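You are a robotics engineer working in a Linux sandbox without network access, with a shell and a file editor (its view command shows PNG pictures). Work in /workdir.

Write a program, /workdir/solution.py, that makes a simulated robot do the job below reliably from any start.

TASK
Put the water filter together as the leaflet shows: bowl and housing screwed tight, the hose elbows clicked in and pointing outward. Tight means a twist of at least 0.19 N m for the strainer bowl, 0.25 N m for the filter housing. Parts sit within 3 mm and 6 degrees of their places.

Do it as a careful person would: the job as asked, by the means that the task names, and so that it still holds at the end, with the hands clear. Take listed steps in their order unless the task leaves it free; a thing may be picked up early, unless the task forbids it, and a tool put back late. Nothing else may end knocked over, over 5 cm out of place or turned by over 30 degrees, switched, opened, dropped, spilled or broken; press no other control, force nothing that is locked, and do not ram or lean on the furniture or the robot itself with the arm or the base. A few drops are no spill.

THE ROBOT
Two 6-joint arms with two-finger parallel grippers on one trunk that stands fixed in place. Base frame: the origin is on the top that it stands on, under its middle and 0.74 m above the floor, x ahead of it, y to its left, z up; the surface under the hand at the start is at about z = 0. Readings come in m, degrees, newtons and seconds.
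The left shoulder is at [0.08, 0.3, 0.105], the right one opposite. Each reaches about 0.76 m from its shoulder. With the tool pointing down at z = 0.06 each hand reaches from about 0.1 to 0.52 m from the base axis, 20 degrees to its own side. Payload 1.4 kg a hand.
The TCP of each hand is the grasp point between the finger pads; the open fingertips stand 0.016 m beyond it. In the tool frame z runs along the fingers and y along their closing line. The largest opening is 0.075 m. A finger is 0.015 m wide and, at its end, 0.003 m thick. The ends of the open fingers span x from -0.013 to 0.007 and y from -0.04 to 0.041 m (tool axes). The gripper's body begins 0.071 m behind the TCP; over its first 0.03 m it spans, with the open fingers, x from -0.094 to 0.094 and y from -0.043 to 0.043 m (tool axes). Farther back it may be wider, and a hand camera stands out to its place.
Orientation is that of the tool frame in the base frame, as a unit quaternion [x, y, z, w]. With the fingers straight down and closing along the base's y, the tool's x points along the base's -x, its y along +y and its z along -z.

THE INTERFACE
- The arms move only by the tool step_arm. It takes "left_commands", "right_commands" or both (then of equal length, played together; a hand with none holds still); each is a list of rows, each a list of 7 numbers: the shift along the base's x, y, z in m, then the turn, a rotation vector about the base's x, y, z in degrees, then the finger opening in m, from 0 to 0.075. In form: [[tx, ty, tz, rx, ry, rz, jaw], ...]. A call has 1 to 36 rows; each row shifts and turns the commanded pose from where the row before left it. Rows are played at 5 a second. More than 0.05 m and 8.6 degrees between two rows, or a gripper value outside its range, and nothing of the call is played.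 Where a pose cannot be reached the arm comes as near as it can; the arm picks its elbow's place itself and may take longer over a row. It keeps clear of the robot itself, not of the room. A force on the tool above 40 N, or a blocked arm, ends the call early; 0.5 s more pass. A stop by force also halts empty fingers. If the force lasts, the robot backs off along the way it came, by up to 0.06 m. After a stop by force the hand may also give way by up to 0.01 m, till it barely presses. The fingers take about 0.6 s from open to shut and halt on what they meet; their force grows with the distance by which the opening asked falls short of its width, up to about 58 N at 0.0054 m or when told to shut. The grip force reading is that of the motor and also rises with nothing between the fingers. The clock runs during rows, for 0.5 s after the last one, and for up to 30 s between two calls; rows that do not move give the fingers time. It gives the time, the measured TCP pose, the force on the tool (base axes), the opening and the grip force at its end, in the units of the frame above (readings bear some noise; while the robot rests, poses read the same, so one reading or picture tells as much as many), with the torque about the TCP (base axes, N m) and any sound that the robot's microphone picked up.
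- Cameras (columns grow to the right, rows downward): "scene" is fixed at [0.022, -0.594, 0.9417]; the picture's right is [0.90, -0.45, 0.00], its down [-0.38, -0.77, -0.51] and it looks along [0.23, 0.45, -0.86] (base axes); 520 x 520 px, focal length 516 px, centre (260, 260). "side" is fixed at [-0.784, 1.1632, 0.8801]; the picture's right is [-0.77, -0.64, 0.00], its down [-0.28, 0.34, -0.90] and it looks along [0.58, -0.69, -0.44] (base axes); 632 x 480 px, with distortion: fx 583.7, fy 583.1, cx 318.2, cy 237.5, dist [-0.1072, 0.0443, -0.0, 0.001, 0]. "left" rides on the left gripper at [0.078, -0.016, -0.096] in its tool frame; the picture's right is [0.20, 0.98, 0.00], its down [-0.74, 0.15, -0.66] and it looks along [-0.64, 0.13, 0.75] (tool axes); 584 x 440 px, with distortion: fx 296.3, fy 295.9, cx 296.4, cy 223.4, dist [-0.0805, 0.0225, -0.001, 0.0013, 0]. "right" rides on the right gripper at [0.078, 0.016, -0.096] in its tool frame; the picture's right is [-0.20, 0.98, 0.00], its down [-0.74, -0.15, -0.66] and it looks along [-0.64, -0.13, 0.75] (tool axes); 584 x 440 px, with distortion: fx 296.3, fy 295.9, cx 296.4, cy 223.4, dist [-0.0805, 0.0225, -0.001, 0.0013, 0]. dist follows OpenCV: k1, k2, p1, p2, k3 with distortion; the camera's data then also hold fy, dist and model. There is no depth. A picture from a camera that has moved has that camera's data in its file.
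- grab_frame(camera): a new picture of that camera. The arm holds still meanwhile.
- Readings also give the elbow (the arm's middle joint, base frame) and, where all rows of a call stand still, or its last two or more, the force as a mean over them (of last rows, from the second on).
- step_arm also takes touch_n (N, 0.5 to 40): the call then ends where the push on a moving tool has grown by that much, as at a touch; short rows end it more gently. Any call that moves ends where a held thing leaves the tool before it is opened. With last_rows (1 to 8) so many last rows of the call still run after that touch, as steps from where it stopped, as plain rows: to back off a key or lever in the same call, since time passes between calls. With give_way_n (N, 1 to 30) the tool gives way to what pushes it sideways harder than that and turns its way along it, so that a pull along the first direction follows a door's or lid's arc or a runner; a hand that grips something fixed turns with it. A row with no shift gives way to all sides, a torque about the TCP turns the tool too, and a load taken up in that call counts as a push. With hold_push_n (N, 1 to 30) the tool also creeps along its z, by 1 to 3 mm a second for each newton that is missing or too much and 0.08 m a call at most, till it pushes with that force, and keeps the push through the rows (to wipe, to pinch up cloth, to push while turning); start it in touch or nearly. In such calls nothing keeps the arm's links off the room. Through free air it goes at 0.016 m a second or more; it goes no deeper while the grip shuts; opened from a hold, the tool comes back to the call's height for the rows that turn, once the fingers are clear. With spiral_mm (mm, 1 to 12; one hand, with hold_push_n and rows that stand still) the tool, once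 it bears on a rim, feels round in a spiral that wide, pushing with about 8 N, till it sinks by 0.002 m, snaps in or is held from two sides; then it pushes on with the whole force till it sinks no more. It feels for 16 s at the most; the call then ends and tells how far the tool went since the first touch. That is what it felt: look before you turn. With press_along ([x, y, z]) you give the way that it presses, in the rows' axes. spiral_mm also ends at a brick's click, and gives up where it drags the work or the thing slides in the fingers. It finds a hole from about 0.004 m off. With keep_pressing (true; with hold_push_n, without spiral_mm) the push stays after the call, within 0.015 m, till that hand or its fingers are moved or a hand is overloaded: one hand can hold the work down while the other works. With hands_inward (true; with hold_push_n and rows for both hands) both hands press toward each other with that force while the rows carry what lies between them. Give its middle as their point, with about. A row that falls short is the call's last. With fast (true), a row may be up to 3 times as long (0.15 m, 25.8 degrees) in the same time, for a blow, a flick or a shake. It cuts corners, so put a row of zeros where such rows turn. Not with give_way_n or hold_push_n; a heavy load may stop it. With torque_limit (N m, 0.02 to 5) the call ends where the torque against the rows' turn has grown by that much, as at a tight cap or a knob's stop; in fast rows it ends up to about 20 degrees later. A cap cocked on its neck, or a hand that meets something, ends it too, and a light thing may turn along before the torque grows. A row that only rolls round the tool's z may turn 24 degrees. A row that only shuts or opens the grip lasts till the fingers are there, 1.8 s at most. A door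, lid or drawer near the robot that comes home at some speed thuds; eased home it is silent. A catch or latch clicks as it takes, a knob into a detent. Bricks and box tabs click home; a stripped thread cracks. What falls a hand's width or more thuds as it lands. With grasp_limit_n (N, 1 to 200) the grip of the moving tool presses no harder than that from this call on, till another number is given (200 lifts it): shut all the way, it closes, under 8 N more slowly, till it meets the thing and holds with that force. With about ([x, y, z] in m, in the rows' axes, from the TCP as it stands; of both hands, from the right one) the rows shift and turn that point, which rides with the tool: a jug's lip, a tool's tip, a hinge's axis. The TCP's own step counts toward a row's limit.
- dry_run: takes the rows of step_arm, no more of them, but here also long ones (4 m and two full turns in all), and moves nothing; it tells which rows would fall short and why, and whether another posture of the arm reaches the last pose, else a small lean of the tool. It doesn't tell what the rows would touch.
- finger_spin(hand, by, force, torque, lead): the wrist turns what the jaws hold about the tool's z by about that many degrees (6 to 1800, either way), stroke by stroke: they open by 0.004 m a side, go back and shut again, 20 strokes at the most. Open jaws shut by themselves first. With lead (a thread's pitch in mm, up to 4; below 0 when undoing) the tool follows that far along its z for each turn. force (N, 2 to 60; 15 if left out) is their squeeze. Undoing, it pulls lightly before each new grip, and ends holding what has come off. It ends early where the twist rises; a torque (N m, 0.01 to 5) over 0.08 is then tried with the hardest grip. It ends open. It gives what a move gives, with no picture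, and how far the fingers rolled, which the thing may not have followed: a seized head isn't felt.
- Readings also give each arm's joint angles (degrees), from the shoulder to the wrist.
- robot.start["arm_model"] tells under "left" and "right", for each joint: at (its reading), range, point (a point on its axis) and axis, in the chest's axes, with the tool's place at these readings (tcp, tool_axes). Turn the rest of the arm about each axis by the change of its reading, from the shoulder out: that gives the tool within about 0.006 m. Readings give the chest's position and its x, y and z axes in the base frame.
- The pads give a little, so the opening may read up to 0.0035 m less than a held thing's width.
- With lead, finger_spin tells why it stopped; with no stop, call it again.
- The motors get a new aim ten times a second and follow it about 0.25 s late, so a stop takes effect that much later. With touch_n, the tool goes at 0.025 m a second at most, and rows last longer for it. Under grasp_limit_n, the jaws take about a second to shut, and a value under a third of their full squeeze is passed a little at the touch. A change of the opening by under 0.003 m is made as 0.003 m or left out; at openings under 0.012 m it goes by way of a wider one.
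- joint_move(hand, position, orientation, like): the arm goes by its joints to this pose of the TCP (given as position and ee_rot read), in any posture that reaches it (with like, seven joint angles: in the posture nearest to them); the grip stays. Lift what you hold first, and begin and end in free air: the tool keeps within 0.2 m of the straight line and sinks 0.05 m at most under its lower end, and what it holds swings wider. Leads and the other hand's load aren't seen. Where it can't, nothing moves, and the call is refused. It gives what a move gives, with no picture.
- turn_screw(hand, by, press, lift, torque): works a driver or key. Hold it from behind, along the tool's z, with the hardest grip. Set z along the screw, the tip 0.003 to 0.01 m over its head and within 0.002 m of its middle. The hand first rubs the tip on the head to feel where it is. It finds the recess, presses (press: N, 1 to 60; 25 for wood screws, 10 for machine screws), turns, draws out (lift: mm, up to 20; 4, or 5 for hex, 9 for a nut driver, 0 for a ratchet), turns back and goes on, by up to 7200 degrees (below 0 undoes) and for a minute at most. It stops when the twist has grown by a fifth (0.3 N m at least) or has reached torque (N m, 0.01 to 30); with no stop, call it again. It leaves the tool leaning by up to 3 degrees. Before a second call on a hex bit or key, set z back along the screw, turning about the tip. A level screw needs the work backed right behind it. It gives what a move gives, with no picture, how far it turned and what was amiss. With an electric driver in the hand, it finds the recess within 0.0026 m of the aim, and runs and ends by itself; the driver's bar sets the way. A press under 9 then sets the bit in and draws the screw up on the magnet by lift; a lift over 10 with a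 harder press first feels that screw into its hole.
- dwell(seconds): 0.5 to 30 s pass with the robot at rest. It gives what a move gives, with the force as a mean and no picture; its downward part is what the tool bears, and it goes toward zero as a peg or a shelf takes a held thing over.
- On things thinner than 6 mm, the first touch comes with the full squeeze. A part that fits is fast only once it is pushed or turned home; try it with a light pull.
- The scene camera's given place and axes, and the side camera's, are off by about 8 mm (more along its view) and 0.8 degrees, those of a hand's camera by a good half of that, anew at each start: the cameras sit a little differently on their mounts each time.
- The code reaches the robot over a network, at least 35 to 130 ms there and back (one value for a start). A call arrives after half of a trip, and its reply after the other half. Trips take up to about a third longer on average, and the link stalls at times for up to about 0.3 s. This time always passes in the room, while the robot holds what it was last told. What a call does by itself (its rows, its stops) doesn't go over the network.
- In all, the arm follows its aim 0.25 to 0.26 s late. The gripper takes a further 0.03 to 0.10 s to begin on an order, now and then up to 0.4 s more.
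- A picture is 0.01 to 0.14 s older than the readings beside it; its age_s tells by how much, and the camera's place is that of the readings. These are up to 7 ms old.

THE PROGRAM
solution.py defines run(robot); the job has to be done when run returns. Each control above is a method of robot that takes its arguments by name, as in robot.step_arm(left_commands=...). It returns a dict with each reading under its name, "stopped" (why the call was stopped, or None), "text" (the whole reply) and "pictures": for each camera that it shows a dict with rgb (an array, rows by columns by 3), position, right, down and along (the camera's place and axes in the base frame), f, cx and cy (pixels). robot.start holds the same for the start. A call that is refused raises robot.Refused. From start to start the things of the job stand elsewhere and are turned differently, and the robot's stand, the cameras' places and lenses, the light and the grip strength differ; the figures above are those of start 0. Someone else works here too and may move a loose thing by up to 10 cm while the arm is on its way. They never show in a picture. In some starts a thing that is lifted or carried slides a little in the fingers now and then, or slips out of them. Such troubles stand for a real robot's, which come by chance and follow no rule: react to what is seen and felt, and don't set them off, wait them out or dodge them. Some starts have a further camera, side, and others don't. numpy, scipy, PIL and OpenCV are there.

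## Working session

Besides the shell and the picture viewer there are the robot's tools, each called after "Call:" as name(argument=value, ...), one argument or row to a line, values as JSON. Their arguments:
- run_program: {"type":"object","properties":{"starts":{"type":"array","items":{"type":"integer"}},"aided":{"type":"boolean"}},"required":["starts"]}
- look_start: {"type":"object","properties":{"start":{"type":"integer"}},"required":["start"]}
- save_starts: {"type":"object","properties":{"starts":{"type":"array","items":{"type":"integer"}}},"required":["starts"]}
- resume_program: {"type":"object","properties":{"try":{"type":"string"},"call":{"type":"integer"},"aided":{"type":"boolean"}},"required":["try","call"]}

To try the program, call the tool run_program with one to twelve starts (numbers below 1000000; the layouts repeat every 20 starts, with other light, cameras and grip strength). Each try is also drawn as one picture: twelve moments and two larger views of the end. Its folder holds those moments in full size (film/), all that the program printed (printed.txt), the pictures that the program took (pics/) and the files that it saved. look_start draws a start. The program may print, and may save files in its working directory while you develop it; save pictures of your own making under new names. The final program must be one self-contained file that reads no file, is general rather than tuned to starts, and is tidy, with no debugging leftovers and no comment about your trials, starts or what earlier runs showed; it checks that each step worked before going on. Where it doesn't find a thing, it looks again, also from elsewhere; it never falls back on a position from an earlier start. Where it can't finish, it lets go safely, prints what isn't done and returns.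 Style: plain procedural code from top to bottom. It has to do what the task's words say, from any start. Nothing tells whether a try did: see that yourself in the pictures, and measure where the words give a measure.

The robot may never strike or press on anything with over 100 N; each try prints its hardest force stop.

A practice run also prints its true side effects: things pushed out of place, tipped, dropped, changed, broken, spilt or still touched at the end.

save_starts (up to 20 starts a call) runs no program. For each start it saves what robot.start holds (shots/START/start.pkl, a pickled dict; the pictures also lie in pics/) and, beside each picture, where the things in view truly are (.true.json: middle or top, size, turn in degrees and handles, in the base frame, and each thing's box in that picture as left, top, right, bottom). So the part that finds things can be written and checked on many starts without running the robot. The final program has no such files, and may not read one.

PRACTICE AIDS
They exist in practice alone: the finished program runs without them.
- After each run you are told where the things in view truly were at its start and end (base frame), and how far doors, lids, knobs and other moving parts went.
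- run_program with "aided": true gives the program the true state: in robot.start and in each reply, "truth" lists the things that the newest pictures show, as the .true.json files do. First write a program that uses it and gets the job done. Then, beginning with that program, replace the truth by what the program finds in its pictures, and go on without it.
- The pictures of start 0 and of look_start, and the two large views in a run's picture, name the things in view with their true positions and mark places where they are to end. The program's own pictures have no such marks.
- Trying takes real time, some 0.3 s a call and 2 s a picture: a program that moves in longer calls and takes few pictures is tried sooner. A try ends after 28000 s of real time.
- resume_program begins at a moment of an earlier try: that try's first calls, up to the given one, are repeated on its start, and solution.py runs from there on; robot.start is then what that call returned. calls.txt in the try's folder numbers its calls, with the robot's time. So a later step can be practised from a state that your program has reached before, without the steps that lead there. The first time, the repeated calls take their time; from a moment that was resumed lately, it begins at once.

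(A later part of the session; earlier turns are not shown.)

```bash
cd /workdir/dev; cat src/55_parts.py src/58_space.py
```

```text
# ---------------------------------------------------------------- the parts and what else is on the bench
# A part's frame lies in the end that goes down, with z along its axis; an elbow's spout points along x.

GAUZE, BOWL, RING, CARTRIDGE, HOUSING = "gauze strainer", "strainer bowl", "seal ring", "filter cartridge", "filter housing"
ELBOWS = tuple(PORT)
BLOCK, REST, LEAFLET = "elbow block", "seal rest", "leaflet"
PARTS = (GAUZE, BOWL, RING, CARTRIDGE, HOUSING) + ELBOWS
SIZE = {GAUZE: (0.013, 0.04), BOWL: (0.024, 0.058), RING: (0.0285, 0.004), CARTRIDGE: (0.019, 0.08), HOUSING: (0.0285, 0.098)}
STEM, SPOUT = 0.019, shift(z=0.0364) @ turned(Y, 90 * DEG)
ELBOW = [tube(0.0102, STEM, 0.047), tube(0.006, 0, STEM)] + placed(SPOUT, [tube(0.0056, 0, 0.0377)])
FACE = turned(X, -26.4 * DEG)
SOLIDS = {name: [tube(radius, 0, height)] for name, (radius, height) in SIZE.items()} | dict.fromkeys(ELBOWS, ELBOW) | {
    "head": [BOARD, HEAD_BODY] + BOSSES,
    BLOCK: [box((-0.07, -0.03, 0), (0.07, 0.03, 0.026))],
    REST: [box((-0.04, -0.035, 0), (0.04, 0.035, 0.008)), box((-0.007, -0.035, 0), (0.007, 0.035, 0.018))],
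    LEAFLET: placed(FACE, [box((-0.21, 0, 0), (0.21, 0.06, 0.3))]) + [box((-0.21, 0.07, 0), (0.21, 0.2, 0.14))]}
MIDDLE = {name: solids[0][1][:3, 3] for name, solids in SOLIDS.items()} | dict.fromkeys(ELBOWS, np.array([0.007, 0, 0.029]))
MIDDLE[LEAFLET] = np.zeros(3)


def capped_outline(name, cap, body, bore, cap_tone, body_tone, eye):
    """A round part with a cap of another colour on each end."""
    radius, height = SIZE[name]
    rows = [unhidden(lathe([(radius, z), (radius, z + cap)], cap_tone, eye, 0.002), eye,
                     [tube(body - 0.0015, cap + MM, height - cap - MM), tube(radius, height - cap - z, height - z)])
            for z in (0, height - cap)]
    if body_tone:
        rows.append(unhidden(flanks(0, 0, cap + MM, height - cap - MM, body, body_tone, eye, 12), eye,
                             [tube(radius - MM, z, z + cap - MM) for z in (0, height - cap + MM)]))
    if bore and abs(unit(eye - MIDDLE[name])[2]) > 0.35:
        rows.append(circle(0, 0, height * (eye[2] > height / 2), bore, DARK, 24))
    return np.vstack(rows)


def elbow_outline(tone, eye, in_port):
    """Edges in front of the elbow's own colour don't show; a port has a ring of that colour."""
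    body, stem, spout = ELBOW
    side = apply(inv(SPOUT), eye)
    barbs = [flanks(0, 0, z, z + 0.002, radius, tone, side, 1) for start in (0.014, 0.02, 0.026, 0.032)
             for z, radius in ((start + 0.001, 0.0055), (start + 0.003, 0.0052))]
    barbs = moved(SPOUT, np.vstack(barbs + [lathe([(-0.0052, 0.036), (0.0048, 0.0379)], tone, side, 0.002)]))
    trunk = lathe([(0.0101, STEM), (0.0101, 0.045), (0.0083, 0.0468)], tone, eye, 0.002)
    rows = []
    for edges, other in ((trunk, placed(SPOUT, [tube(0.007, 0.004, 0.014)]) + [spout]), (barbs, [body])):
        alike = other + [tube(0.014, STEM - MM, STEM)] if in_port else other
        rows.append(edges[~hidden(eye + 2 * (edges[:, :3] - eye), eye, alike, 0.5 * MM)])
    pin = lathe([(0.0046, 0), (0.006, 0.0014), (-0.006, STEM)], WHITE, eye, 0.002)
    return np.vstack([unhidden(np.vstack(rows), eye, [stem])] + [unhidden(pin, eye, [body, spout])] * (not in_port))


def outline_of(name, in_place=False):
    """The function that gives a thing's outline as seen from an eye in its own frame.
    In its place, the gauze's grey sides don't show against the head."""
    def outline(eye):
        if name in ELBOWS:
            return elbow_outline(GREEN if name == ELBOWS[0] else RED, eye, in_place)
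        if name == GAUZE:
            return capped_outline(name, 0.003, 0.0123, 0.0092, WHITE, None if in_place else GREY, eye)
        if name == CARTRIDGE:
            return capped_outline(name, 0.005, 0.0182, 0, DARK, WHITE, eye)
        if name == BOWL:
            return lathe([(0.021, 0.0007), (0.021, 0.0573)], GREY, eye)
        if name == HOUSING:
            rows = lathe([(0.0285, 0), (0.0285, 0.0938), (0.0245, 0.098)], BLUE, eye)
            return np.vstack([rows, circle(0, 0, 0, 0.0235, DARK)]) if unit(eye)[2] < -0.25 else rows
        if name == RING:
            bore = np.vstack([circle(0, 0, z, 0.0234, GREEN, 48) for z in (0, 0.004)])
            bore[:, 6:9] *= -1
            bore[:, 9:] *= -1
            return np.vstack([lathe([(0.0285, 0), (0.0285, 0.004)], RED, eye),
                              bore[(facing(bore, eye) < 0) == ((bore[:, 2] > 0.002) == (eye[2] > 0.002))]])
        if name == BLOCK:
            return np.vstack([box_outline(SOLIDS[name][0], WOODY, eye, 0.005)]
                             + [circle(x, 0, 0.026, 0.0066, DARK, 16) for x in (-0.035, 0.035)])
        if name == REST:
            return np.vstack([unhidden(box_outline(SOLIDS[name][0], WOODY, eye, 0.003), eye, SOLIDS[name][1:])]
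                             + [segment((x, -0.015, 0.018), (x, 0.015, 0.018), (np.sign(x), 0, 0), LIGHT, 14)
                                for x in (-0.0067, 0.0067)])
        return moved(FACE, np.vstack([segment((-0.21, 0, 0), (0.21, 0, 0), -UP, GREY, 50)]
                                     + [segment((x, 0, 0), (x, 0, 0.12), (np.sign(x), 0, 0), WHITE, 16) for x in (-0.21, 0.21)]))
    return outline


def ways_to_rest(name):
    """The poses in which a thing can stay on the bench, about its middle, each with
    the range of turns in which it looks different."""
    if name in ELBOWS:
        lying = [shift(z=0.0092) @ turned(Y, 7.5 * DEG) @ turned(X, a * DEG) @ shift(*-MIDDLE[name]) for a in (-90, 90)]
        return [(pose, 360) for pose in lying + [shift(-MIDDLE[name][0])]]
    if name in SIZE and name != RING:
        radius, height = SIZE[name]
        lying = shift(z=radius) @ turned(Y, 90 * DEG) @ shift(z=-height / 2)
        if name == HOUSING:
            return [(lying, 360), (shift(), 1), (shift(z=height) @ turned(X, math.pi), 1)]
        return [(lying, 180), (shift(), 1)]
    return {RING: [(shift(z=0.018), 1), (shift(), 1)], LEAFLET: [(turned(Z, -150 * DEG), 120)]}.get(name, [(shift(), 180)])


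def colour_mask(name, view):
    """The pixels that have the thing's colour."""
    light, red, blue = colours(view)
    if name == ELBOWS[0]:
        return (red < -0.5) & (blue < 0.6)
    if name == ELBOWS[1]:
        return (red > 0.2) & (red + light / 3 > 0.22) & (blue < -0.1) & (red + blue < 0.35)
    if name == RING:
        return (red > 0.5) & (red + blue > 0.35)
    if name == HOUSING:
        return blue > 0.85
    if name in (BLOCK, REST):
        return (red > 0.06) & (red < 0.36) & (blue < -0.12)
    if name == LEAFLET:
        return (blue > 0.25) & (blue < 0.8) & (light > -0.45)
    return (blue > 0.18) & (blue < 0.8) & (red > -0.55) & (red < 0.05)


def middle_of(name):
    return apply(things[name], MIDDLE[name])


# ---------------------------------------------------------------- the parts' places on the head

# For each part: its place along the head; the height of its lower end when it is home, and where it
# is let go; and the heights of the narrow places on its way down, each with the play that it has there.
WAY_DOWN = {GAUZE: (SMALL_BOSS[0], 0.054, 0.054, [(0.064, 0.9 * MM)]),
            BOWL: (SMALL_BOSS[0], 0.042, 0.051, [(0.094, 2 * MM), (0.054, MM)]),
            RING: (LARGE_BOSS[0], 0.042, 0.059, [(0.062, 0.9 * MM)]),
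            CARTRIDGE: (LARGE_BOSS[0], 0.058, 0.058, [(0.068, 0.9 * MM)]),
            HOUSING: (LARGE_BOSS[0], 0.046, 0.053, [(0.138, 2 * MM), (0.058, MM)])} | {
    name: (x, HEAD_TOP - STEM, 0.034, [(HEAD_TOP, 0.8 * MM)]) for name, x in PORT.items()}
HOVER = 0.009
SOLIDS["fitted"] = [tube(SIZE[name][0], 0, WAY_DOWN[name][1] + SIZE[name][1], WAY_DOWN[name][0]) for name in (BOWL, HOUSING)]


def entry_height(name):
    """The height of a part's lower end at which it is clear of everything in its place."""
    return WAY_DOWN[name][3][0][0] + HOVER + 0.004


def seat_of(name):
    x, height, _, _ = WAY_DOWN[name]
    return things["head"] @ shift(x, 0, height) @ turned(Z, math.pi * (x < 0))


def at_height(pose, height):
    return shift(z=height - pose[2, 3]) @ pose


def is_over_seat(name, pose):
    return name in WAY_DOWN and norm((pose - seat_of(name))[:2, 3]) < 0.012 and pose[2, 2] > 0.8


def lift_for(name):
    """How far a part has to be lifted to come free."""
    pose = things[name]
    return max(entry_height(name) - pose[2, 3], 0.01) if is_over_seat(name, pose) else 0.04


# ---------------------------------------------------------------- moving without bumping

ROOM_TO_SPARE = 0.015
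TRAVEL_HEIGHT = 0.09
PARKED = np.radians([30, -20, 12, -8, 0, 0])
JOINT_REACH = np.array([0.35, 0.35, 0.3, 0.22, 0.16, 0.11])


def solids_of(without=()):
    """The solids of all known things, held ones too."""
    for hand, arm in arms.items():
        if arm["load"]:
            things[arm["load"]] = load_now(hand)
    return [solid for name, pose in things.items() if name not in without for solid in placed(pose, SOLIDS[name])]


def obstacles(hand, without=(), parked=False):
    """All that this arm must keep clear of, with room for what has not been found yet.
    With parked, the other arm is taken to be out of the way."""
    solids = [box((-0.5, -1.5, -0.5), (1.5, 1.5, job["level"] - 0.005))] + fixed_solids() + solids_of((*without, arms[hand]["load"]))
    solids += placed(base_of(OTHER[hand]), [tube(0.08, 0, 0.4)]) if parked else arm_solids(OTHER[hand])
    if LEAFLET not in things:
        solids += placed(shift(0.43) @ turned(Z, -90 * DEG) @ FACE, [box((-0.45, 0, -0.1), (0.45, 0.4, 0.3))])
    if job["unknown"]:
        solids.append(box((0.1, -0.7, 0), (0.8, 0.7, job["unknown"])))
    return solids


def clearance(hand, q, gap, solids, load=None, cap=0.02):
    """For each row of joint angles, how far the arm, the hand and the points of its
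    load stay from the solids and from the upper arm."""
    frames = true_links(hand, q, 0.0, arms[hand]["error"])
    tool = frames[-1]
    tips = FINGER_POINTS[:, 2] > -0.01
    groups = [(tool, finger_points(side, gap)[part], pad) for side in (-1, 1) for part, pad in ((tips, -0.004), (~tips, 0.0))]
    groups += [(tool, GRIPPER_POINTS, 0.003), (tool, skin(camera_solids(hand), 0.015), 0.006), (frames[4], LIMB_POINTS[4], 0.005)]
    groups += [] if load is None else [(tool, load, 0.0)]
    own = [nearness(inv(frames[1]) @ poses, points, LIMBS[1], cap + pad) - pad for poses, points, pad in groups]
    groups += [(frames[k], LIMB_POINTS[k], 0.008) for k in (2, 3)] + [(frames[1], UPPER_ARM_POINTS, 0.008)]
    return np.min(own + [nearness(poses, points, solids, cap + pad) - pad for poses, points, pad in groups], 0)


def load_points(hand):
    arm = arms[hand]
    return skin(placed(arm["in hand"], SOLIDS[arm["load"]]), 0.012) if arm["load"] else None


def route(hand, goal, gaps):
    """Joint angles to pass on a way to the goal that is clear for these finger gaps, the goal last;
    None if there is none. Away from its ends the way keeps its distance and stays above the loose parts."""
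    arm, random = arms[hand], job["random"]
    solids, load = obstacles(hand), load_points(hand)
    hanging = np.vstack([hand_corners(hand, max(gaps))] + ([] if load is None else [load]))
    wanted, growth, slack = np.array([(TRAVEL_HEIGHT, 0.35, 0.006)] + [(ROOM_TO_SPARE, 0.1, 0.001)] * len(gaps)).T

    def room(q):
        heights = apply(tool_at(hand, q), hanging)[..., 2].min(1)
        return np.transpose([heights] + [clearance(hand, q, gap, solids, load) for gap in gaps])

    ends = np.array([arm["aim"], goal])
    at_ends = room(ends)

    def clear(q):
        away = norm((q[:, None] - ends) * JOINT_REACH)[..., None]
        return np.all(room(q) > np.minimum((at_ends + np.maximum(away - 0.01, 0) * growth).min(1), wanted) - slack, 1)

    def leg_is_clear(a, b):
        return clear(np.linspace(a, b, int(norm((b - a) * JOINT_REACH) / 0.008) + 3)).all()

    if leg_is_clear(*ends):
        return [goal]
    for count in (60, 200):
        tools = tool_at(hand, ends)
        raised = joints_for(hand, np.array([shift(*(UP * up - back * T[:3, 2])) @ T for T in tools
                                            for up in (0, 0.03, 0.06, 0.1) for back in (0, 0.03, 0.06) if up + back]))
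        mixed = ends[0] + (ends[1] - ends[0]) * np.clip(random.uniform(-0.3, 1.3, (count, 1)), 0, 1)
        mixed[:, 1:] += (PARKED[1:] - mixed[:, 1:]) * random.uniform(0, 1, (count, 1)) * (random.random((count, 5)) < 0.8)
        nodes = np.vstack([raised, np.clip(mixed + random.normal(0, count / 1200, (count, 6)), LOW + 0.06, HIGH - 0.06)])
        nodes = nodes[joint_margin(nodes) > 2 * DEG]
        nodes = np.vstack([ends, nodes[clear(nodes)]])
        cost = norm((nodes[:, None] - nodes) * JOINT_REACH) + 0.04
        cost[0, 1] = cost[1, 0] = np.inf
        checked = set()
        for _ in range(2 * count):
            before = dijkstra(cost, indices=0, return_predecessors=True)[1]
            if before[1] < 0:
                break
            way = [1]
            while way[0] != 0:
                way.insert(0, before[way[0]])
            for a, b in zip(way, way[1:]):
                if (a, b) not in checked and not leg_is_clear(nodes[a], nodes[b]):
                    cost[a, b] = cost[b, a] = np.inf
                    break
                checked.add((a, b))
            else:
                return list(nodes[way[1:]])
    return None


def go(hand, goal, jaw=None):
    """Takes the arm to these joint angles by a clear way; the jaws take their new opening
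    where there is most room. Tells whether it got there."""
    arm = arms[hand]
    gaps = [arm["gap"]] + [jaw] * (jaw is not None and abs(jaw - arm["gap"]) > 0.002)
    stops = route(hand, goal, gaps)
    if stops is None:
        return False
    path = [arm["aim"]] + [q for a, b in zip([arm["aim"]] + stops, stops) for q in joint_line(hand, a, b)]
    if len(gaps) > 1:
        room = np.min([clearance(hand, np.array(path), gap, obstacles(hand)) for gap in np.linspace(*gaps, 4)], 0)
        k = room.argmax()
        if k and play(hand, path[1:k + 1])["cut"]:
            return False
        set_jaw(hand, jaw, grasp_limit_n=30)
        path = path[k:]
    cut = play(hand, path, rest=3)["cut"]
    mend_aim(hand)
    return not cut


def park(hand):
    s = SIDE[hand]
    goal = PARKED * [s, 1, 1, 1, s, s]
    return abs(arms[hand]["aim"] - goal).max() < 2 * DEG or go(hand, goal)
```

```bash
cd /workdir/dev; cat src/60_look.py src/65_survey.py
```

```text
# ---------------------------------------------------------------- choosing where to look from

CELLS = np.array([[x, y, 0.02] for x in np.arange(0.09, 0.64, 0.03) for y in np.arange(-0.555, 0.56, 0.03)])


def in_sight(view, cameras, points, reach):
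    """Which points fall in the free field of a camera at each of these poses."""
    local = apply(inv(cameras), points)
    return (local[..., 2] > 0.06) & (norm(local) < reach) & ~lookup(view["mask"], pixels(view, local), True)


def screens_in(view, without=()):
    """The solids that may hide something in a view."""
    return solids_of(without) + view["robot"]


def view_options(hand, points, weights, aims, distances, slopes, bonus, without):
    """Clear places for this hand's camera, as (merit, hand, joint angles). It is better to keep the
    fingers above the loose parts, which may have been moved."""
    arm, random, count = arms[hand], job["random"], 4000
    slope, around = np.radians(random.uniform(*slopes, count)), random.uniform(-math.pi, math.pi, count)
    way = np.c_[np.cos(slope) * np.cos(around), np.cos(slope) * np.sin(around), -np.sin(slope)]
    ray = np.c_[random.uniform(-0.45, 0.45, count), random.uniform(-0.5, -0.2, count), np.ones(count)]
    distance = random.uniform(*distances, count)
    cameras = (frame(axes(way, UP), aims[random.integers(len(aims), size=count)] - way * distance[:, None])
               @ turned(Z, random.uniform(-math.pi, math.pi, count)) @ inv(frame(axes(ray, (1, 0, 0)))))
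    q = joints_for(hand, cameras @ inv(mount_of(hand)))
    keep = np.flatnonzero(joint_margin(q) > 3 * DEG)[:700]
    solids = obstacles(hand)
    keep = keep[clearance(hand, q[keep], 0.0, solids) > ROOM_TO_SPARE]
    q, cameras, eyes = q[keep], cameras[keep], cameras[keep, :3, 3]
    view = dict(arm["lens"], hand=hand, gap=0.0)
    view["mask"] = hand_mask(view, 14)
    seen = in_sight(view, cameras, points, distances[1] + 0.1)
    merit = bonus(hand, q, eyes) - 0.5 * (distance[keep] - distances[0]) - 0.1 * norm((q - arm["aim"]) * JOINT_REACH)
    merit += 3 * np.minimum(apply(tool_at(hand, q), hand_corners(hand, 0.0))[..., 2].min(1), 0.07)
    best = np.argsort(-(seen @ weights + merit))[:60]
    shares = (seen[best] & ~hidden(points, eyes[best, None], solids_of(without) + fixed_solids() + arm_solids(OTHER[hand]), 2 * MM)) @ weights
    return [(share + merit[k], hand, q[k]) for share, k in zip(shares, best) if share > 0]


def look_at(hands, points, distances, slopes=(35, 80), weights=None, aims=None, bonus=None, without=()):
    """Takes one of the cameras to where it sees most of the points, with distances and slopes
    of its line of sight in these ranges. Returns the view, or None."""
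    weights = np.full(len(points), 1 / len(points)) if weights is None else weights
    aims = points.mean(0)[None] if aims is None else aims
    options = [option for hand in hands for option in
               view_options(hand, points, weights, aims, distances, slopes, bonus or (lambda *_: 0.0), without)]
    for _, hand, q in sorted(options, key=lambda option: -option[0])[:4]:
        if go(hand, q, 0.0):
            return snap(hand)
    return None


def from_another_side(target, views, worth=0.6):
    """A bonus for eyes that look at the target across the lines of sight of these views."""
    def bonus(hand, q, eyes):
        sines = [norm(np.cross(unit(eyes - target), unit(camera_of(view)[:3, 3] - target))) for view in views]
        return worth * np.min(sines, 0) if views else 0.0
    return bonus


def free_hands():
    return [hand for hand, arm in arms.items() if not arm["load"]]


def look_further(unseen):
    """A view of as much as may be of the bench's cells that still have weight; these then lose it."""
    if unseen.sum() < 1e-6:
        return None
    aims = CELLS[job["random"].choice(len(CELLS), 200, p=unseen / unseen.sum())]
    view = look_at(free_hands(), CELLS, (0.22, 0.32), (40, 85), unseen / min(unseen.sum(), 150 * unseen.max()), aims)
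    if view is not None:
        seen = in_sight(dict(view, mask=hand_mask(view, 20)), camera_of(view), CELLS, 0.42)
        seen &= ~hidden(CELLS, camera_of(view)[:3, 3], screens_in(view))
        view["gain"] = np.count_nonzero(unseen[seen])
        unseen[seen] = 0
    return view


# ---------------------------------------------------------------- finding things

EDGE_TOLERANCE = {BOWL: 1.3, LEAFLET: 2.0, HOUSING: 1.4}


def extent_of(name):
    return 0.45 if name == LEAFLET else 2 * max(max(half) for _, _, half in SOLIDS[name]) + 0.01 * (name in ELBOWS)


def sight_of(view, name, pose, slack):
    """A view with what fit_pose needs to look for a thing at this pose. The clear bowl's
    tint fades toward its outline, and makes an edge only in a small picture."""
    camera, screens = camera_of(view), screens_in(view, (RING, REST) if name in (RING, REST) else (name,))
    factor = min(norm((camera - pose)[:3, 3]) / 0.45, 1) if name == BOWL else 1
    return reduced(view, factor), camera, screens, slack


def seeds_of(name, view):
    """The patches of the thing's colour that no known thing explains: for each, how well its
    size suits the thing, and its place if it is on the bench or at two greater heights."""
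    uv = np.argwhere((colour_mask(name, view) & ~view["mask"])[::3, ::3])[:, ::-1] * 3
    if len(uv) < 4:
        return []
    eye, height = camera_of(view)[:3, 3], 0.0 if name == LEAFLET else min(extent_of(name) / 3, 0.025)
    places = on_level(view, uv, height)
    keep = (abs(places[:, :2] - [0.37, 0]) < [0.36, 0.66]).all(1) & (norm(places - eye) < 0.5)
    unlike = ("head", BLOCK, REST) if name in ELBOWS + (RING, HOUSING) else (RING,) if name == REST else ()
    screens = screens_in(view, (name, *unlike))
    keep[keep] = ~hidden(places[keep], eye, screens, 3 * MM)
    mask = np.zeros(view["mask"][::3, ::3].shape, bool)
    mask[uv[keep, 1] // 3, uv[keep, 0] // 3] = True
    seeds = []
    for patch in blobs(mask, 4)[:12]:
        places = on_level(view, 3 * patch, height)
        seed = places[np.argmin(norm(places - eye))] if name == LEAFLET else np.median(places, 0)
        area = len(patch) * (3 * norm(seed - eye) / view["f"] / extent_of(name)) ** 2
        length = np.ptp(places, axis=0).max() / extent_of(name)
        if area > (0.015 if name == LEAFLET else 0.05):
            seeds.append((math.exp(-math.log(area / 0.4) ** 2 / 2 - max(length - 1.2, 0) ** 2),
                          [seed + (eye - seed) * up / (eye[2] - height) for up in (0, 0.025, 0.05)]))
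    return seeds


def likely_places(name, views):
    """The places where the views agree best that the thing may be."""
    seeds = [seed for view in views for seed in seeds_of(name, view)]
    worth, places = np.array([seed[0] for seed in seeds]), np.array([seed[1] for seed in seeds]).reshape(-1, 3, 3)
    near = np.exp(-(norm(places[:, None] - places) / extent_of(name) / 0.3) ** 2)
    chosen = []
    while worth.any() and len(chosen) < 16:
        votes = np.einsum("i,ijh,j->ih", worth, near, worth) * ([1, 0.8, 0.7] if name in PARTS else [1, 0, 0])
        k, level = np.unravel_index(votes.argmax(), votes.shape)
        chosen.append(places[k, level])
        worth[near[k, :, level] > 0.06] = 0
    return chosen


def levels_at(name, place):
    """The heights on which a thing seen at this place may rest."""
    below = place * [1, 1, 0] + 0.005 * UP
    return [0.0] + [top for under, top in (("head", HEAD_TOP), (BLOCK, 0.026)) if name in PARTS and under in things and place[2] > top
                    and nearness(inv(things[under])[None], below[None], [HEAD_BODY] if under == "head" else SOLIDS[BLOCK])[0] < 0.01]


def spot(name, view, seed, count=3):
    """The resting poses about the seed whose outlines match the picture best, with their scores."""
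    camera, outline, extent = camera_of(view), outline_of(name), extent_of(name)
    back, step = inv(camera), min(extent / 14, 0.012)
    grid = np.arange(-0.6 * extent, 0.601 * extent, step)
    shifts = np.array([[x, y, 0] for x in grid for y in grid])
    coarse = step * view["f"] / norm(seed - camera[:3, 3])
    logs = cv2.GaussianBlur(np.log(view["rgb"].astype(np.float32) + 12), (0, 0), 0.3 * coarse + 0.3)
    logs[view["mask"]] = np.nan
    found = []
    for level, (rest, turns) in product(levels_at(name, seed), ways_to_rest(name)):
        for turn in np.radians(np.arange(0, turns, 4 if name == LEAFLET else 10)):
            pose = shift(seed[0], seed[1], level) @ turned(Z, turn) @ rest
            rows = outline(apply(inv(pose), camera[:3, 3]))
            rows = rows[::len(rows) // 70 + 1]
            across = project_edges(view, back @ pose, rows)[1] * (0.45 * coarse + 0.5)
            uv = pixels(view, apply(back @ pose, rows[:, :3]) + (shifts @ back[:3, :3].T)[:, None])
            contrast = np.nan_to_num(((lookup(logs, uv - across, np.nan) - lookup(logs, uv + across, np.nan)) * rows[:, 9:]).sum(-1))
            scores = (contrast / (abs(contrast) + 0.15)).mean(1)
            found.append((scores.max(), shift(*shifts[scores.argmax()]) @ pose))
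    best = []
    for score, pose in sorted(found, key=lambda x: -x[0]):
        if all(norm(difference(pose, other)[3:]) > 35 * DEG or abs(pose - other)[2, 3] > 0.015 for _, other in best):
            best.append((score, pose))
    return best[:count]


def best_views(name, place, views, count=3):
    """The views that show this place best."""
    radius = 0.1 if name == LEAFLET else extent_of(name) / 2
    points = place + radius * np.array([[0, 0, 0], [1, 0, 0], [-1, 0, 0], [0, 1, 0], [0, -1, 0], [0, 0, 0.5]])
    merits = []
    for view in views:
        camera = camera_of(view)
        seen = in_sight(view, camera, points, 0.5)
        if seen.sum() > 2:
            seen &= ~hidden(points + 0.01 * UP, camera[:3, 3], screens_in(view, (name, RING, REST)))
        merits.append(seen.mean() - 1.5 * norm(place - camera[:3, 3]) if seen.sum() > 2 else -9)
    return [views[k] for k in np.argsort(merits)[::-1][:count] if merits[k] > -9]


def fit_part(name, pose, prior, sights, reaches):
    """The share of a thing's edges that fit the sights, and its pose."""
    if not sights:
        return 0.0, pose
    prior = prior + np.diag([0, 0, 0, 0, 0, 1e6 * (name in SIZE)])
    outline = outline_of(name, is_over_seat(name, pose) and pose[2, 3] < seat_of(name)[2, 3] + 0.006)
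    pose, _, share, count = fit_pose(pose, prior, outline, sights, reaches, EDGE_TOLERANCE.get(name, 1.1))
    return share * min(count / 50, 1), pose


def fit_thing(name, pose, views, reaches=(12, 8, 5, 3, 2), trusted=None):
    """Fits a thing that rests about at pose to the views, wholly believing the trusted one."""
    tilt = 12 * DEG if name in ELBOWS else 3 * DEG if name in PARTS and name != BOWL else 0.3 * DEG
    rise = 6 * MM if name in PARTS and name != BOWL else 0.5 * MM
    prior = spread((0.01, 0.01, rise), (tilt, tilt, 12 * DEG), shift(*-apply(pose, MIDDLE[name])) @ pose)
    return fit_part(name, pose, prior, [sight_of(view, name, pose, 0 if view is trusted else 2.5) for view in views], reaches)


def coloured_share(name, pose, views):
    """How much of what the thing would cover in the views has its colour."""
    points = circle(0, 0, 0.004, 0.026, RED)[:, :3] if name == RING else skin(SOLIDS[name][:1], extent_of(name) / 10)
    shares = [lookup(colour_mask(name, view), uv[~lookup(view["mask"], uv, True)], False)
              for view in views for uv in [pixels(view, apply(inv(camera_of(view)) @ pose, points))]]
    return np.concatenate(shares + [[0]]).mean()


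def centred_on_paper(pose, views):
    """The leaflet's pose, slid along its lower edge to where the views show its paper."""
    along = np.arange(-0.5, 0.501, 0.005)
    points = apply(pose @ FACE, along[:, None] * [1, 0, 0] + [0, 0, 0.012])
    votes = np.zeros(len(along))
    for view in views:
        camera = camera_of(view)
        seen = in_sight(view, camera, points, 0.55) & ~hidden(points, camera[:3, 3], screens_in(view, (LEAFLET,)), 5 * MM)
        uv = pixels(view, apply(inv(camera), points))
        votes += seen * (1.0 * lookup(colour_mask(LEAFLET, view), uv, False) - (lookup(colours(view)[2], uv, 1) < 0.15))
    width = 2 * SOLIDS[LEAFLET][0][2][0]
    return pose @ shift(along[np.argmax(np.convolve(np.sign(votes), np.ones(round(width / 0.005)), "same"))])


def is_plausible(name, pose, views):
    """Whether a fitted thing rests on something, is free of the others and has its colour."""
    points = apply(pose, skin(SOLIDS[name], extent_of(name) / 6))
    lowest, apart = points[:, 2].min(), nearness(shift()[None], points, solids_of((name, RING, REST)) + fixed_solids())[0]
    rests = lowest > -0.008 and apart > -0.007 and (lowest < (0.03 if name == RING else 0.012) or apart < 0.007)
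    return coloured_share(name, pose, views) > 0.15 and (name == LEAFLET or is_over_seat(name, pose) or rests)


def find_in(name, fresh, views):
    """The best match for a thing that shows in the fresh views, checked in all views:
    the share of edges that fit, the pose, and how many views see it."""
    places = [middle_of(RING)] if name == REST and RING in things else likely_places(name, fresh)
    guesses = [guess for place in places for view in best_views(name, place, views, 2) for guess in spot(name, view, place)]
    best = (0.0, None, 0)
    for score, pose in sorted(guesses, key=lambda guess: -guess[0])[:10]:
        checks = best_views(name, apply(pose, MIDDLE[name]), views) if score > 0.12 else []
        if checks:
            share, pose = fit_thing(name, pose, checks)
            if name == LEAFLET:
                share, pose = fit_thing(name, centred_on_paper(pose, views), best_views(name, pose[:3, 3], views, 5))
            if share > best[0] and is_plausible(name, pose, checks):
                best = (share, pose, len(checks))
    return best


# ---------------------------------------------------------------- getting to know the bench

SIGHTINGS_PER_ARM = 11
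SURE = {BOWL: 0.62, LEAFLET: 0.5, REST: 0.55, BLOCK: 0.6}


class Unfinished(Exception):
    """A step that can't be done."""


def require(condition, trouble):
    if not condition:
        raise Unfinished(trouble)


def is_sure(name, share):
    return share > SURE.get(name, 0.76)


def weights_about(place, radius):
    return np.exp(-norm((CELLS - place)[:, :2] / radius) ** 2) + 1e-3


def note_head(view, sure=True):
    """Improves the calibration if the view shows the head."""
    seen = sight_head(view, screens_in(view, ("head",)), sure)
    if seen is not None:
        calibrate()
    return seen


def find_head(views):
    for _ in range(3):
        unseen = weights_about([0.3, 0, 0], 0.25)
        for _ in range(8):
            view = look_further(unseen)
            if view is not None:
                views.append(view)
                if note_head(view, sure=False) is not None:
                    return
    raise Unfinished("the filter head was not found")


def learn_arm(hand, views):
    """Looks at the head from many postures, so that the calibration can tell the arm's errors."""
    def postures():
        return np.array([s["q"] for s in job["sightings"] if s["hand"] == hand]).reshape(-1, 6)

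    def unlike(hand, q, eyes):
        return 0.8 * norm((q[:, None] - np.vstack([postures(), tried])) * [1.2, 1, 1, 1, 1, 0.6]).min(1)

    tried = [arms[hand]["aim"]]
    for _ in range(2 * SIGHTINGS_PER_ARM):
        points = apply(things["head"], [[x, y, HEAD_TOP] for x in np.linspace(-0.14, 0.14, 8) for y in (-0.03, 0.03)])
        view = look_at([hand], points, (0.18, 0.3), (38, 89), bonus=unlike if len(postures()) else None, without=("head",))
        if view is not None:
            views.append(view)
            tried.append(view["q"])
            note_head(view, sure=len(postures()) > 5)
        if len(postures()) >= SIGHTINGS_PER_ARM:
            break
    require(len(postures()) > SIGHTINGS_PER_ARM / 2, f"the {hand} camera gets no good view of the filter head")
    park(hand)


def cover(unseen, views, count):
    """Adds views until the cells that have weight have been seen. Returns the new ones."""
    fresh = []
    while len(fresh) < count and (unseen > 0).sum() > 0.02 * len(CELLS):
        view = look_further(unseen)
        if view is None or view["gain"] < 4:
            break
        fresh.append(view)
    views += fresh
    return fresh


def survey():
    """Calibrates both arms and finds all things on the bench."""
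    views = []
    for hand in arms:
        park(hand)
    find_head(views)
    for hand in sorted(arms, key=lambda hand: hand != views[-1]["hand"]):
        learn_arm(hand, views)
    wanted = [LEAFLET, HOUSING, RING, REST, BLOCK, *ELBOWS, CARTRIDGE, GAUZE, BOWL]
    for attempt in range(4):
        cover(np.ones(len(CELLS)), views, 14)
        for name in list(wanted):
            share, pose, count = find_in(name, views, views)
            if is_sure(name, share) and (count > 1 or attempt > 1):
                things[name] = pose
                wanted.remove(name)
        if not wanted:
            break
    for hand in arms:
        park(hand)
    job["unknown"] = 0.0 if LEAFLET in things else job["unknown"]
```

```bash
cd /workdir/dev; cat src/70_grasp.py; cat x/debug.py x/spies.py; cat build.py; cat ld.py; cat log.sh
```

```text
# ---------------------------------------------------------------- choosing a grasp

BACK_OFF = 0.045
TOUCHING = 0.004
SPARE = 0.016
LEANS = (0, 12, 24, 34, 42, 50, 58, 68, 79, 90, 101, 112, 125, -12, -24, -36, -48, -58, -68, -79, -90, -101, -112, -125)
GRIP_FORCE = {GAUZE: 9, BOWL: 35, RING: 8, CARTRIDGE: 15, HOUSING: 45} | dict.fromkeys(ELBOWS, 25)


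def grasp_at(line, lean, pad, width, merit):
    """A grasp that closes along the y axis of line, a frame on the part whose origin comes between
    that point (x, z) of the pads. The tool leans from the part's axis by lean degrees."""
    pose = line @ turned(Y, (lean + 180) * DEG) @ shift(-pad[0], 0, -pad[1])
    return dict(pose=pose, width=width, opening=width + SPARE, merit=merit - abs(lean) / 300)


def lengthwise_grasp(side, lean, depth, skew, merit):
    """A grasp from an elbow's back to the tip of its spout."""
    line = shift(z=0.0364) @ turned(Z, side * (90 + skew) * DEG) @ shift(y=-side * 0.0138)
    return grasp_at(line, lean, (0.001, depth), 0.048, merit)


def upright_grasps():
    """Grasps from above for an elbow that stands."""
    return ([grasp_at(shift(z=0.036) @ turned(Z, spin), lean, (0, 0.004), 0.0202, 1)
             for spin in (0, math.pi) for lean in (0, -10, 10, -20, 20, 30, 40)]
            + [lengthwise_grasp(side, lean, 0.006, 0, 0.65) for side in (-1, 1) for lean in (0, -12, 12, 24, 36)])


def spout_grasps():
    """Grasps that serve only to turn a standing elbow."""
    return [grasp_at(shift(0.03, 0, 0.0364) @ turned(X, roll * DEG) @ turned(Z, spin), lean, (0, 0.009), 0.011, 0.6)
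            for roll in (0, -23, 23) for spin in (0, math.pi) for lean in (0, -20, 20, 40)]


def elbow_grasps():
    """For one that lies, there are grasps that serve to plug it in, and others, across its body,
    stem, spout or bend and from end to end, that serve only to lay it down in a better way."""
    lengthwise = [lengthwise_grasp(side, lean, depth, 7.5 * np.sign(lean), 1.1 - 20 * depth)
                  for side in (-1, 1) for lean in LEANS for depth in (0.008, 0.0105)]
    lines = [((0, 0, 0.0225), -UP, 0.0202, 0.8), ((0, 0, 0.01), -UP, 0.012, 0.5), ((0.028, 0, 0.0364), (1, 0, 0), 0.011, 0.6),
             ((0, 0, 0.0235), (1, 0, 0), 0.047, 0.7), ((0, 0, 0.0235), (-1, 0, 0), 0.047, 0.7),
             ((0.0035, 0, 0.0365), (1, 0, 1), 0.029, 0.5), ((0.0035, 0, 0.0365), (-1, 0, -1), 0.029, 0.5)]
    others = [grasp_at(frame(axes((0, side, 0), back), place) @ turned(X, roll * DEG), lean, (0.001, 0.011), width, merit - abs(roll) / 200)
              for place, back, width, merit in lines for side in (-1, 1) for lean in (0, -15, 15, -30, 30, 45, 58)
              for roll in (0, -20, 20)[:3 if width < 0.03 else 1]]
    return upright_grasps() + lengthwise + others


def round_grasps(name):
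    """Grasps near the upper end, and for a long part that lies, some from the side farther down."""
    radius, height = SIZE[name]
    if name == RING:
        return [grasp_at(shift(0, side * 0.026, 0.002), lean, (0.0007 + lean / 12000, depth), 0.005, merit)
                for side in (-1, 1) for lean in (0, 15, 30, -15, -30) for depth, merit in ((0.014, 1), (0.0154, 0.6))]
    depths = {GAUZE: (0.013,), BOWL: (0.018, 0.036), CARTRIDGE: (0.02, 0.032, 0.055), HOUSING: (0.02, 0.032, 0.05, 0.075)}[name]
    return [grasp_at(shift(z=height - below), lean, (-0.001, 0.004), 2 * radius, 1 - 3 * below - 0.15 * (below > 0.035))
            for below in depths for lean in LEANS if below < 0.035 or abs(lean) > 45]


def grasps_of(name):
    return elbow_grasps() if name in ELBOWS else round_grasps(name)


def turns_of(name, pose, any_way=False):
    """The poses that are as good as this one for a grasp."""
    if name in ELBOWS and not any_way:
        return pose[None]
    if abs(pose[2, 2]) < 0.9:
        return frame(axes(pose[:3, 2], UP), pose[:3, 3]) @ turned(Z, np.radians([0, 180, -12, 12, 168, 192, -24, 24, 156, 204]))
    return pose @ turned(Z, np.radians(np.arange(0, 360, 12)))


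def lowest_of(name, pose):
    return apply(pose, skin(SOLIDS[name], 0.003))[:, 2].min()


def ease_of(hand, name, grasp, poses, rise):
    """For any array of poses of a part, how easily (0 to 1) the hand comes in to hold it
    by this grasp and lifts it, or does the reverse."""
    tools = poses.reshape(-1, 4, 4) @ grasp["pose"]
    stations = [tools, tools @ shift(z=-BACK_OFF / 2), tools @ shift(z=-BACK_OFF), shift(z=rise / 2) @ tools, shift(z=rise) @ tools]
    q = joints_for(hand, np.array(stations))
    ease = np.minimum((joint_margin(q).min(0) - 2 * DEG) / (10 * DEG), 1)
    ease *= (abs(tools[:, 2, 1]) < 0.42) & (apply(tools, hand_corners(hand, grasp["opening"]))[..., 2].min(1) > job["level"] + 0.5 * MM)
    keep = np.flatnonzero(ease > 0)
    if len(keep):
        room = clearance(hand, q[:, keep].reshape(-1, 6), grasp["opening"], obstacles(hand, (name,), parked=True))
        ease[keep] = np.minimum(ease[keep], ((room.reshape(len(q), -1).min(0) - TOUCHING) / 0.008).clip(0) ** 0.5)
    q = np.nan_to_num(q[0])
    ease *= 1 - 0.05 * norm(q[:, 3:] - [-0.6, 0, 0]) - 0.6 * abs(tools[:, 2, 1])
    for failed in arms[hand]["failed"]:
        ease *= 1 - 0.9 * np.exp(-(norm((q - failed) * JOINT_REACH) / 0.07) ** 2)
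    return ease.clip(0).reshape(poses.shape[:-2])


def shun(hand, tool):
    """Makes later plans for this part avoid a posture in which something didn't work."""
    arms[hand]["failed"].append(np.nan_to_num(joints_for(hand, tool)))


def holds_at(name, poses, rise, choices):
    """Those of the choices (hand, grasp) that work at one of these poses of a part:
    (merit, hand, grasp, that pose), best first. An elbow's first pose is its best."""
    found = []
    for hand, grasp in choices:
        ease = grasp["merit"] * ease_of(hand, name, grasp, poses, rise) ** 0.5
        if name in ELBOWS:
            ease *= 0.93 + 0.07 * poses[:, :3, 0] @ poses[0, :3, 0]
        if ease.max() > 0:
            found.append((ease.max(), hand, grasp, poses[ease.argmax()]))
    return sorted(found, key=lambda hold: -hold[0])


def free_spots(name, count=24):
    """Places on the bench with room to put a part down, those near it first."""
    spots = np.vstack([middle_of(name), CELLS[abs(CELLS[:, 1]) < 0.47]]) * [1, 1, 0]
    room = nearness(frame(None, spots), np.array([[0, 0, 0.005], [0, 0, 0.03]]), solids_of((name,)) + fixed_solids(), 0.2)
    spots = spots[room > extent_of(name) / 2 + 0.025]
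    chosen = []
    for spot in spots[np.argsort(norm(spots - middle_of(name)) + norm(spots - things["head"][:3, 3]))]:
        if all(norm(spot - other) > 0.055 for other in chosen):
            chosen.append(spot)
    return np.array(chosen[:2 * count]).reshape(-1, 3)


def resting_poses(name):
    """For each way in which a part can be put down: that way, and its poses at the free
    spots, with those that look alike in one row."""
    spots = free_spots(name)
    for rest, _ in ways_to_rest(name):
        upright = rest[2, 2] > 0.9
        if len(spots) and not (upright and name in ELBOWS or rest[2, 2] < -0.9 or lowest_of(name, rest) > 0.005):
            poses = frame(None, spots)[:, None] @ turned(Z, np.radians(np.arange(0, 1 if upright else 360, 30)))
            yield rest, poses.reshape(-1, 1, 4, 4) @ turns_of(name, rest)[slice(0, None, 2) if upright else slice(2)]


def first_holds(name):
    """The holds by which a part can be taken from where it lies; in a tight place the jaws open less."""
    job["level"] = min(lowest_of(name, things[name]), 0.002)
    grasps = grasps_of(name)
    grasps += [dict(grasp, opening=grasp["width"] + SPARE / 2, merit=0.6 * grasp["merit"]) for grasp in grasps]
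    return holds_at(name, turns_of(name, things[name]), lift_for(name), product(arms, grasps))


def last_holds(name, choices):
    """The holds by which a part can be lowered to its place."""
    lowest = WAY_DOWN[name][2] + 0.007 * (name == RING)
    return holds_at(name, turns_of(name, at_height(seat_of(name), lowest), any_way=True), entry_height(name) - lowest, choices)


def relay_plan(name, first):
    """A way to put the part down elsewhere or turned, so that a hand can then take it to its place."""
    best, last = dict(merit=0), last_holds(name, product(arms, grasps_of(name)))
    for rest, poses in resting_poses(name) if first and last else ():
        merits = [np.array([np.minimum(merit, grasp["merit"] * ease_of(hand, name, grasp, poses, 0.04) ** 0.5)
                            for merit, hand, grasp, _ in holds]) for holds in (first[:8], last)]
        both = merits[0] * merits[1].max((0, 2))[:, None] * (1 + 0.3 * (rest[2, 2] > 0.9) - 0.3 * norm(poses[..., :3, 3] - middle_of(name)))
        k, n, m = np.unravel_index(both.argmax(), both.shape)
        if both.max() > best["merit"]:
            best = dict(merit=both.max(), hand=first[k][1], grasp=first[k][2], here=first[k][3], there=poses[n, m], relay=True)
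    return best


def plan_for(name):
    """How to take a part toward its place: the hand, the grasp, and the part's poses here
    and there. Where no good grasp serves at both ends, there is a place to put it down first."""
    first = first_holds(name)
    plan = max([dict(merit=min(merit, later), hand=hand, grasp=grasp, here=here, there=there, relay=False)
                for merit, hand, grasp, here in first for later, _, _, there in last_holds(name, [(hand, grasp)])],
               key=lambda plan: plan["merit"], default=dict(merit=0))
    if plan["merit"] < 0.35:
        relay = relay_plan(name, first)
        plan = relay if relay["merit"] > 1.5 * plan["merit"] else plan
    require(plan["merit"], f"no hand can bring the {name} from where it lies to its place")
    return plan


def way_out(name):
    """A plan to move an elbow from where the bowl and the housing are going to hem it in; None if they aren't."""
    first, plan = first_holds(name), dict(merit=0)
    things["fitted"] = things["head"]
    if first and max([0] + [hold[0] for hold in first_holds(name)]) < min(0.3, 0.8 * first[0][0]):
        plan = relay_plan(name, first)
    del things["fitted"]
    return plan if plan["merit"] else None


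import pickle,time,copy,traceback,sys,base64,zlib
np.set_printoptions(precision=4,suppress=True,linewidth=170)
DBG={'views':[],'calls':[],'truth':{},'marks':[],'base':0}
_log=open('log.txt','w');_print=print
def print(*a,**k): k.pop('file',None);_print(*a,file=_log,flush=True,**k)
def _state(): return copy.deepcopy(dict(arms={h:{k:v for k,v in a.items() if k not in('lens',)} for h,a in arms.items()},things=things,job={k:v for k,v in job.items() if k not in('robot','sightings')}))
def _truth(r):
    t=r.get('truth')
    if t: DBG['truth']=t
_snap=snap
def snap(hand):
    v=_snap(hand)
    d={k:x for k,x in v.items() if k not in('rgb','mask','border')};d['state']=_state();d['truth']=DBG['truth'];d['call']=len(DBG['calls'])
    v['n']=len(DBG['views']);DBG['views'].append(d);return v
class Spy:
    def __init__(s,robot): s._r=robot;s.start=robot.start;s.Refused=robot.Refused;_truth(robot.start)
    def __getattr__(s,name):
        def f(**kw):
            r=getattr(s._r,name)(**kw);_truth(r)
            DBG['calls'].append((name,kw,{k:v for k,v in r.items() if k not in('pictures','truth')}))
            extra=[l for l in r['text'].split('\n') if 'out of reach' in l or 'sound' in l.lower()]
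            if name!='dry_run' and (r['stopped'] or extra): print('   [',DBG['base']+len(DBG['calls']),'stop:',str(r['stopped'])[:90],str(extra)[:200] if extra else '',']')
            return r
        return f
def mark(label):
    DBG['marks'].append((label,DBG['base']+len(DBG['calls']),_state(),{h:{k:v for k,v in a['lens'].items() if k!='border'} for h,a in arms.items()}));print('== mark',label,'call',DBG['marks'][-1][1],'view',len(DBG['views']))
def begin(robot):
    if 'RESUME' not in globals(): set_up(Spy(robot));return None
    label,n,s,lens=pickle.loads(zlib.decompress(base64.b85decode(RESUME)))
    DBG['base']=n;arms.update(s['arms']);[a.setdefault('failed',[]) for a in arms.values()];things.update(s['things']);job['heard']='';job.update(s['job'],robot=Spy(robot),sightings=[])
    b=np.ones((440,584),bool);b[4:-4,4:-4]=False
    for h in arms: arms[h]['lens']=dict(lens[h],border=b)
    return label
def dump():
    DBG['end']=_state();DBG['sightings']=job.get('sightings')
    pickle.dump(DBG,open('dbg.pkl','wb'))
def mm(x): return (np.asarray(x)*1000).round(1)
def dg(x): return np.degrees(x).round(1)
def tell(p):
    g=p['grasp'];return f"{p['hand']} merit {p['merit']:.2f} lean {np.degrees(angle(g['pose'][:3,2],-UP))*np.sign(g['pose'][2,0]):.0f} w{g['width']*1000:.0f}"+(f" RELAY to {p['there'][:3,3].round(2)} z{p['there'][:3,2].round(1)}" if p['relay'] else '')
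def spy_on(name,show):
    f=globals()[name]
    def g(*a,**k):
        n=len(DBG['calls']);r=f(*a,**k);s=show(r,len(DBG['calls'])-n,*a,**k)
        if s: print(' ',name,s)
        return r
    globals()[name]=g
def guarded(body):
    def run(robot):
        try: body(robot)
        except Exception as e: traceback.print_exc(file=_log);_print('EXC',repr(e),[m[0] for m in DBG['marks']][-1:])
        finally: dump()
    return run
spy_on('find_in',lambda r,n,name,*a:f'{name} {r[0]:.2f}/{r[2]}' if not is_sure(name,r[0]-0.08) else '')
spy_on('settle',lambda r,n,*a,**k:f'{r*1000:.1f}mm {n} calls' if r>0.002 else '')
spy_on('plan_for',lambda r,n,name,*a:name+' '+tell(r))
spy_on('pick',lambda r,n,*a:'' if r else 'FAILED')
spy_on('go',lambda r,n,*a:'' if r else f'FAILED after {n}')
spy_on('find_open_end',lambda r,n,name,views:str([(v['n'],round(float(end_vote(name,v)),1)) for v in views]))
spy_on('close_on',lambda r,n,hand,*a:f"{r} gap {mm(arms[hand]['gap'])} force {DBG['calls'][-1][2][hand+'_grasp_force']}")
def held(r,n,hand,views):
    a=arms[hand];d=difference(inv(a['grasp']['pose']),a['in hand']);return f"{r} views {[v['n'] for v in views]} vs nominal {mm(d[:3])} {dg(d[3:])}"
spy_on('measure_load',held)
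def inhead(T): return apply(inv(things['head']),T[:3,3])
spy_on('find_on_head',lambda r,n,name,*a:f'{name} '+('None' if r is None else f'{mm(r[:3])} {dg(r[3:])}'))
spy_on('feel_top',lambda r,n,*a:str(mm(r)))
spy_on('plan_strokes',lambda r,n,name:f"{r[0]} {len(r[2])} lean {dg(angle(r[1]['pose'][:3,2],-UP))}")
spy_on('plan_twist',lambda r,n,name,off:f"{r[0]} {dg(r[2][0])}..{dg(r[2][-1])} w{r[1]['width']*1000:.0f} lean {dg(angle(r[1]['pose'][:3,2],-UP))*np.sign(r[1]['pose'][2,0])}")
spy_on('push',lambda r,n,*a:f'{has_clicked()} {n}')
spy_on('touch_top',lambda r,n,name,*a:f'{r} at {mm(apply(inv(seat_of(name))@tool_now(r),[0.001,0,0.016]))}')
spy_on('sink',lambda r,n,hand,*a,**k:str(list(k))+str(mm(apply(inv(seat_of(arms[hand]['load'])),load_now(hand)[:3,3]))))
spy_on('line_up',lambda r,n,*a:'' if r else 'FAILED')
spy_on('bring_down',lambda r,n,hand,there:f"{r} at {mm(apply(inv(seat_of(arms[hand]['load'])),(tool_now(hand)@arms[hand]['in hand'])[:3,3]))}")
spy_on('search_for',lambda r,n,name:f'{name} {mm(middle_of(name))}')
spy_on('set_aside',lambda r,n,*a:'done')
_stroke=stroke
def stroke(*a):
    r=_stroke(*a);print('  twist',r if r is None else round(r,2),end=';');return r
def clock(): return ([0]+[c[2]['time'] for c in DBG['calls'] if 'time' in c[2]])[-1]
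import glob,sys,pickle,base64,zlib
def lib(upto='89'): return ''.join(open(f).read() for f in sorted(glob.glob('/workdir/dev/src/*.py')) if f.split('/')[-1][:2]<=upto)
if __name__=='__main__':
    if len(sys.argv)>1:
        s=lib()+open('/workdir/dev/x/debug.py').read()+open('/workdir/dev/x/spies.py').read()+open('/workdir/dev/x/'+sys.argv[1]+'.py').read()
        if len(sys.argv)>2:
            run=glob.glob(f'/workdir/runs/{sys.argv[2]}*')[0];m=[m for m in pickle.load(open(run+'/dbg.pkl','rb'))['marks'] if m[0]==sys.argv[3]][-1]
            s+='\nRESUME='+repr(base64.b85encode(zlib.compress(pickle.dumps(m))))+'\n';print('resume',run.split('/')[-1],'call',m[1])
    else: s=lib('99').rstrip()+'\n'
    compile(s,'solution.py','exec');open('/workdir/solution.py','w').write(s)
import sys,glob,pickle,os,json
sys.path.insert(0,'/workdir/dev')
import build
exec(build.lib())
np.set_printoptions(precision=4,suppress=True,linewidth=170)
def mm(x): return (np.asarray(x)*1000).round(1)
def dg(x): return np.degrees(x).round(1)
def load(run,state='end'):
    run=glob.glob(f'/workdir/runs/{run}*')[0] if not run.startswith('/') else run
    D=pickle.load(open(run+'/dbg.pkl','rb'))
    fs=sorted([f for f in glob.glob(run+'/pics/*.png') if not os.path.basename(f).startswith('000_')],key=lambda f:int(os.path.basename(f).split('_')[0]))
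    V=D['views'];fs=fs[len(fs)-len(V):];assert len(fs)==len(V),(len(fs),len(V))
    restore(D['end'])
    for i,(f,v) in enumerate(zip(fs,V)):
        v['file']=f;v['n']=i;v['rgb']=cv2.imread(f)[:,:,::-1].copy()
        b=np.ones(v['rgb'].shape[:2],bool);b[4:-4,4:-4]=False;v['border']=b;v.setdefault('robot',fixed_solids())
        v['mask']=hand_mask(v)
    return D,V
def restore(s):
    import copy
    s=copy.deepcopy(s);arms.clear();arms.update(s['arms']);things.clear();things.update(s['things'])
    job.update(s.get('job',{}));job.setdefault('level',0.0);job.setdefault('unknown',0.0)
    job.setdefault('sightings',[]);job.setdefault('random',np.random.default_rng(0))
def sheet(ims,cols,out='/tmp/a.png',scale=1.0):
    ims=[cv2.resize(i,None,fx=scale,fy=scale,interpolation=cv2.INTER_AREA if scale<1 else cv2.INTER_CUBIC) if scale!=1 else i for i in ims]
    h=max(i.shape[0] for i in ims);w=max(i.shape[1] for i in ims);cols=min(cols,len(ims))
    W=np.zeros((h*((len(ims)+cols-1)//cols),w*cols,3),np.uint8)
    for j,i in enumerate(ims): W[(j//cols)*h:(j//cols)*h+i.shape[0],(j%cols)*w:(j%cols)*w+i.shape[1]]=i
    cv2.imwrite(out,W[...,::-1])
def draw_fit(view,seen,outline,zoom=2,screens=(),size=None,masked=True,rot=True):
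    rows=outline(inv(seen)[:3,3]);P=apply(seen,rows[:,:3]);uv=pixels(view,P)
    keep=(P[:,2]>0.03)&~lookup(view['mask'] if masked else view['border'],uv,True)&~hidden(P,np.zeros(3),screens,MM)
    off,_,_,good,_=match_edges(view,seen,outline,2,screens);uv=uv[keep]
    im=cv2.resize(view['rgb'],None,fx=zoom,fy=zoom,interpolation=cv2.INTER_CUBIC)
    for p,o,g in zip(uv,off,good):
        cv2.circle(im,tuple(np.rint((p+.5)*zoom-.5).astype(int)),1,(0,255,255) if g and abs(o)<0.9 else (255,0,255) if g else (255,255,0),-1)
    if size and len(uv):
        c=(uv.max(0)+uv.min(0))/2*zoom;w,h=size;im=cv2.getRectSubPix(im,(w,h),tuple(map(float,np.rint(c)+.5)))
    elif size: im=cv2.resize(im,size,interpolation=cv2.INTER_AREA)
    return im[::-1,::-1] if rot else im
def draw_pts(im,view,P,col=(255,0,255),zoom=1,cam=None):
    Yc=apply(inv(camera_of(view) if cam is None else cam),P);uv=pixels(view,Yc)[(Yc[:,2]>0.02)&(norm(Yc[:,:2])<1.45*Yc[:,2])]
    for p in uv: cv2.circle(im,tuple(np.rint((p+.5)*zoom-.5).astype(int)),0 if zoom==1 else 1,col,-1)
#!/bin/bash
# compact view of a run's log
grep -v '^    \|^  File\|find_in .* 0.00/0\|^Traceback' /workdir/runs/$1*/log.txt | sed 's/stop: stopped in row \([0-9]*\) (\([a-z]\)[a-z]* hand): the force on the tool changed.*/touch r\1]/; s/measure_load/ml/; s/ vs nominal//; s/ views//; s/strainer//g; s/filter //; s/  */ /g' | cut -c1-${2:-260}
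```

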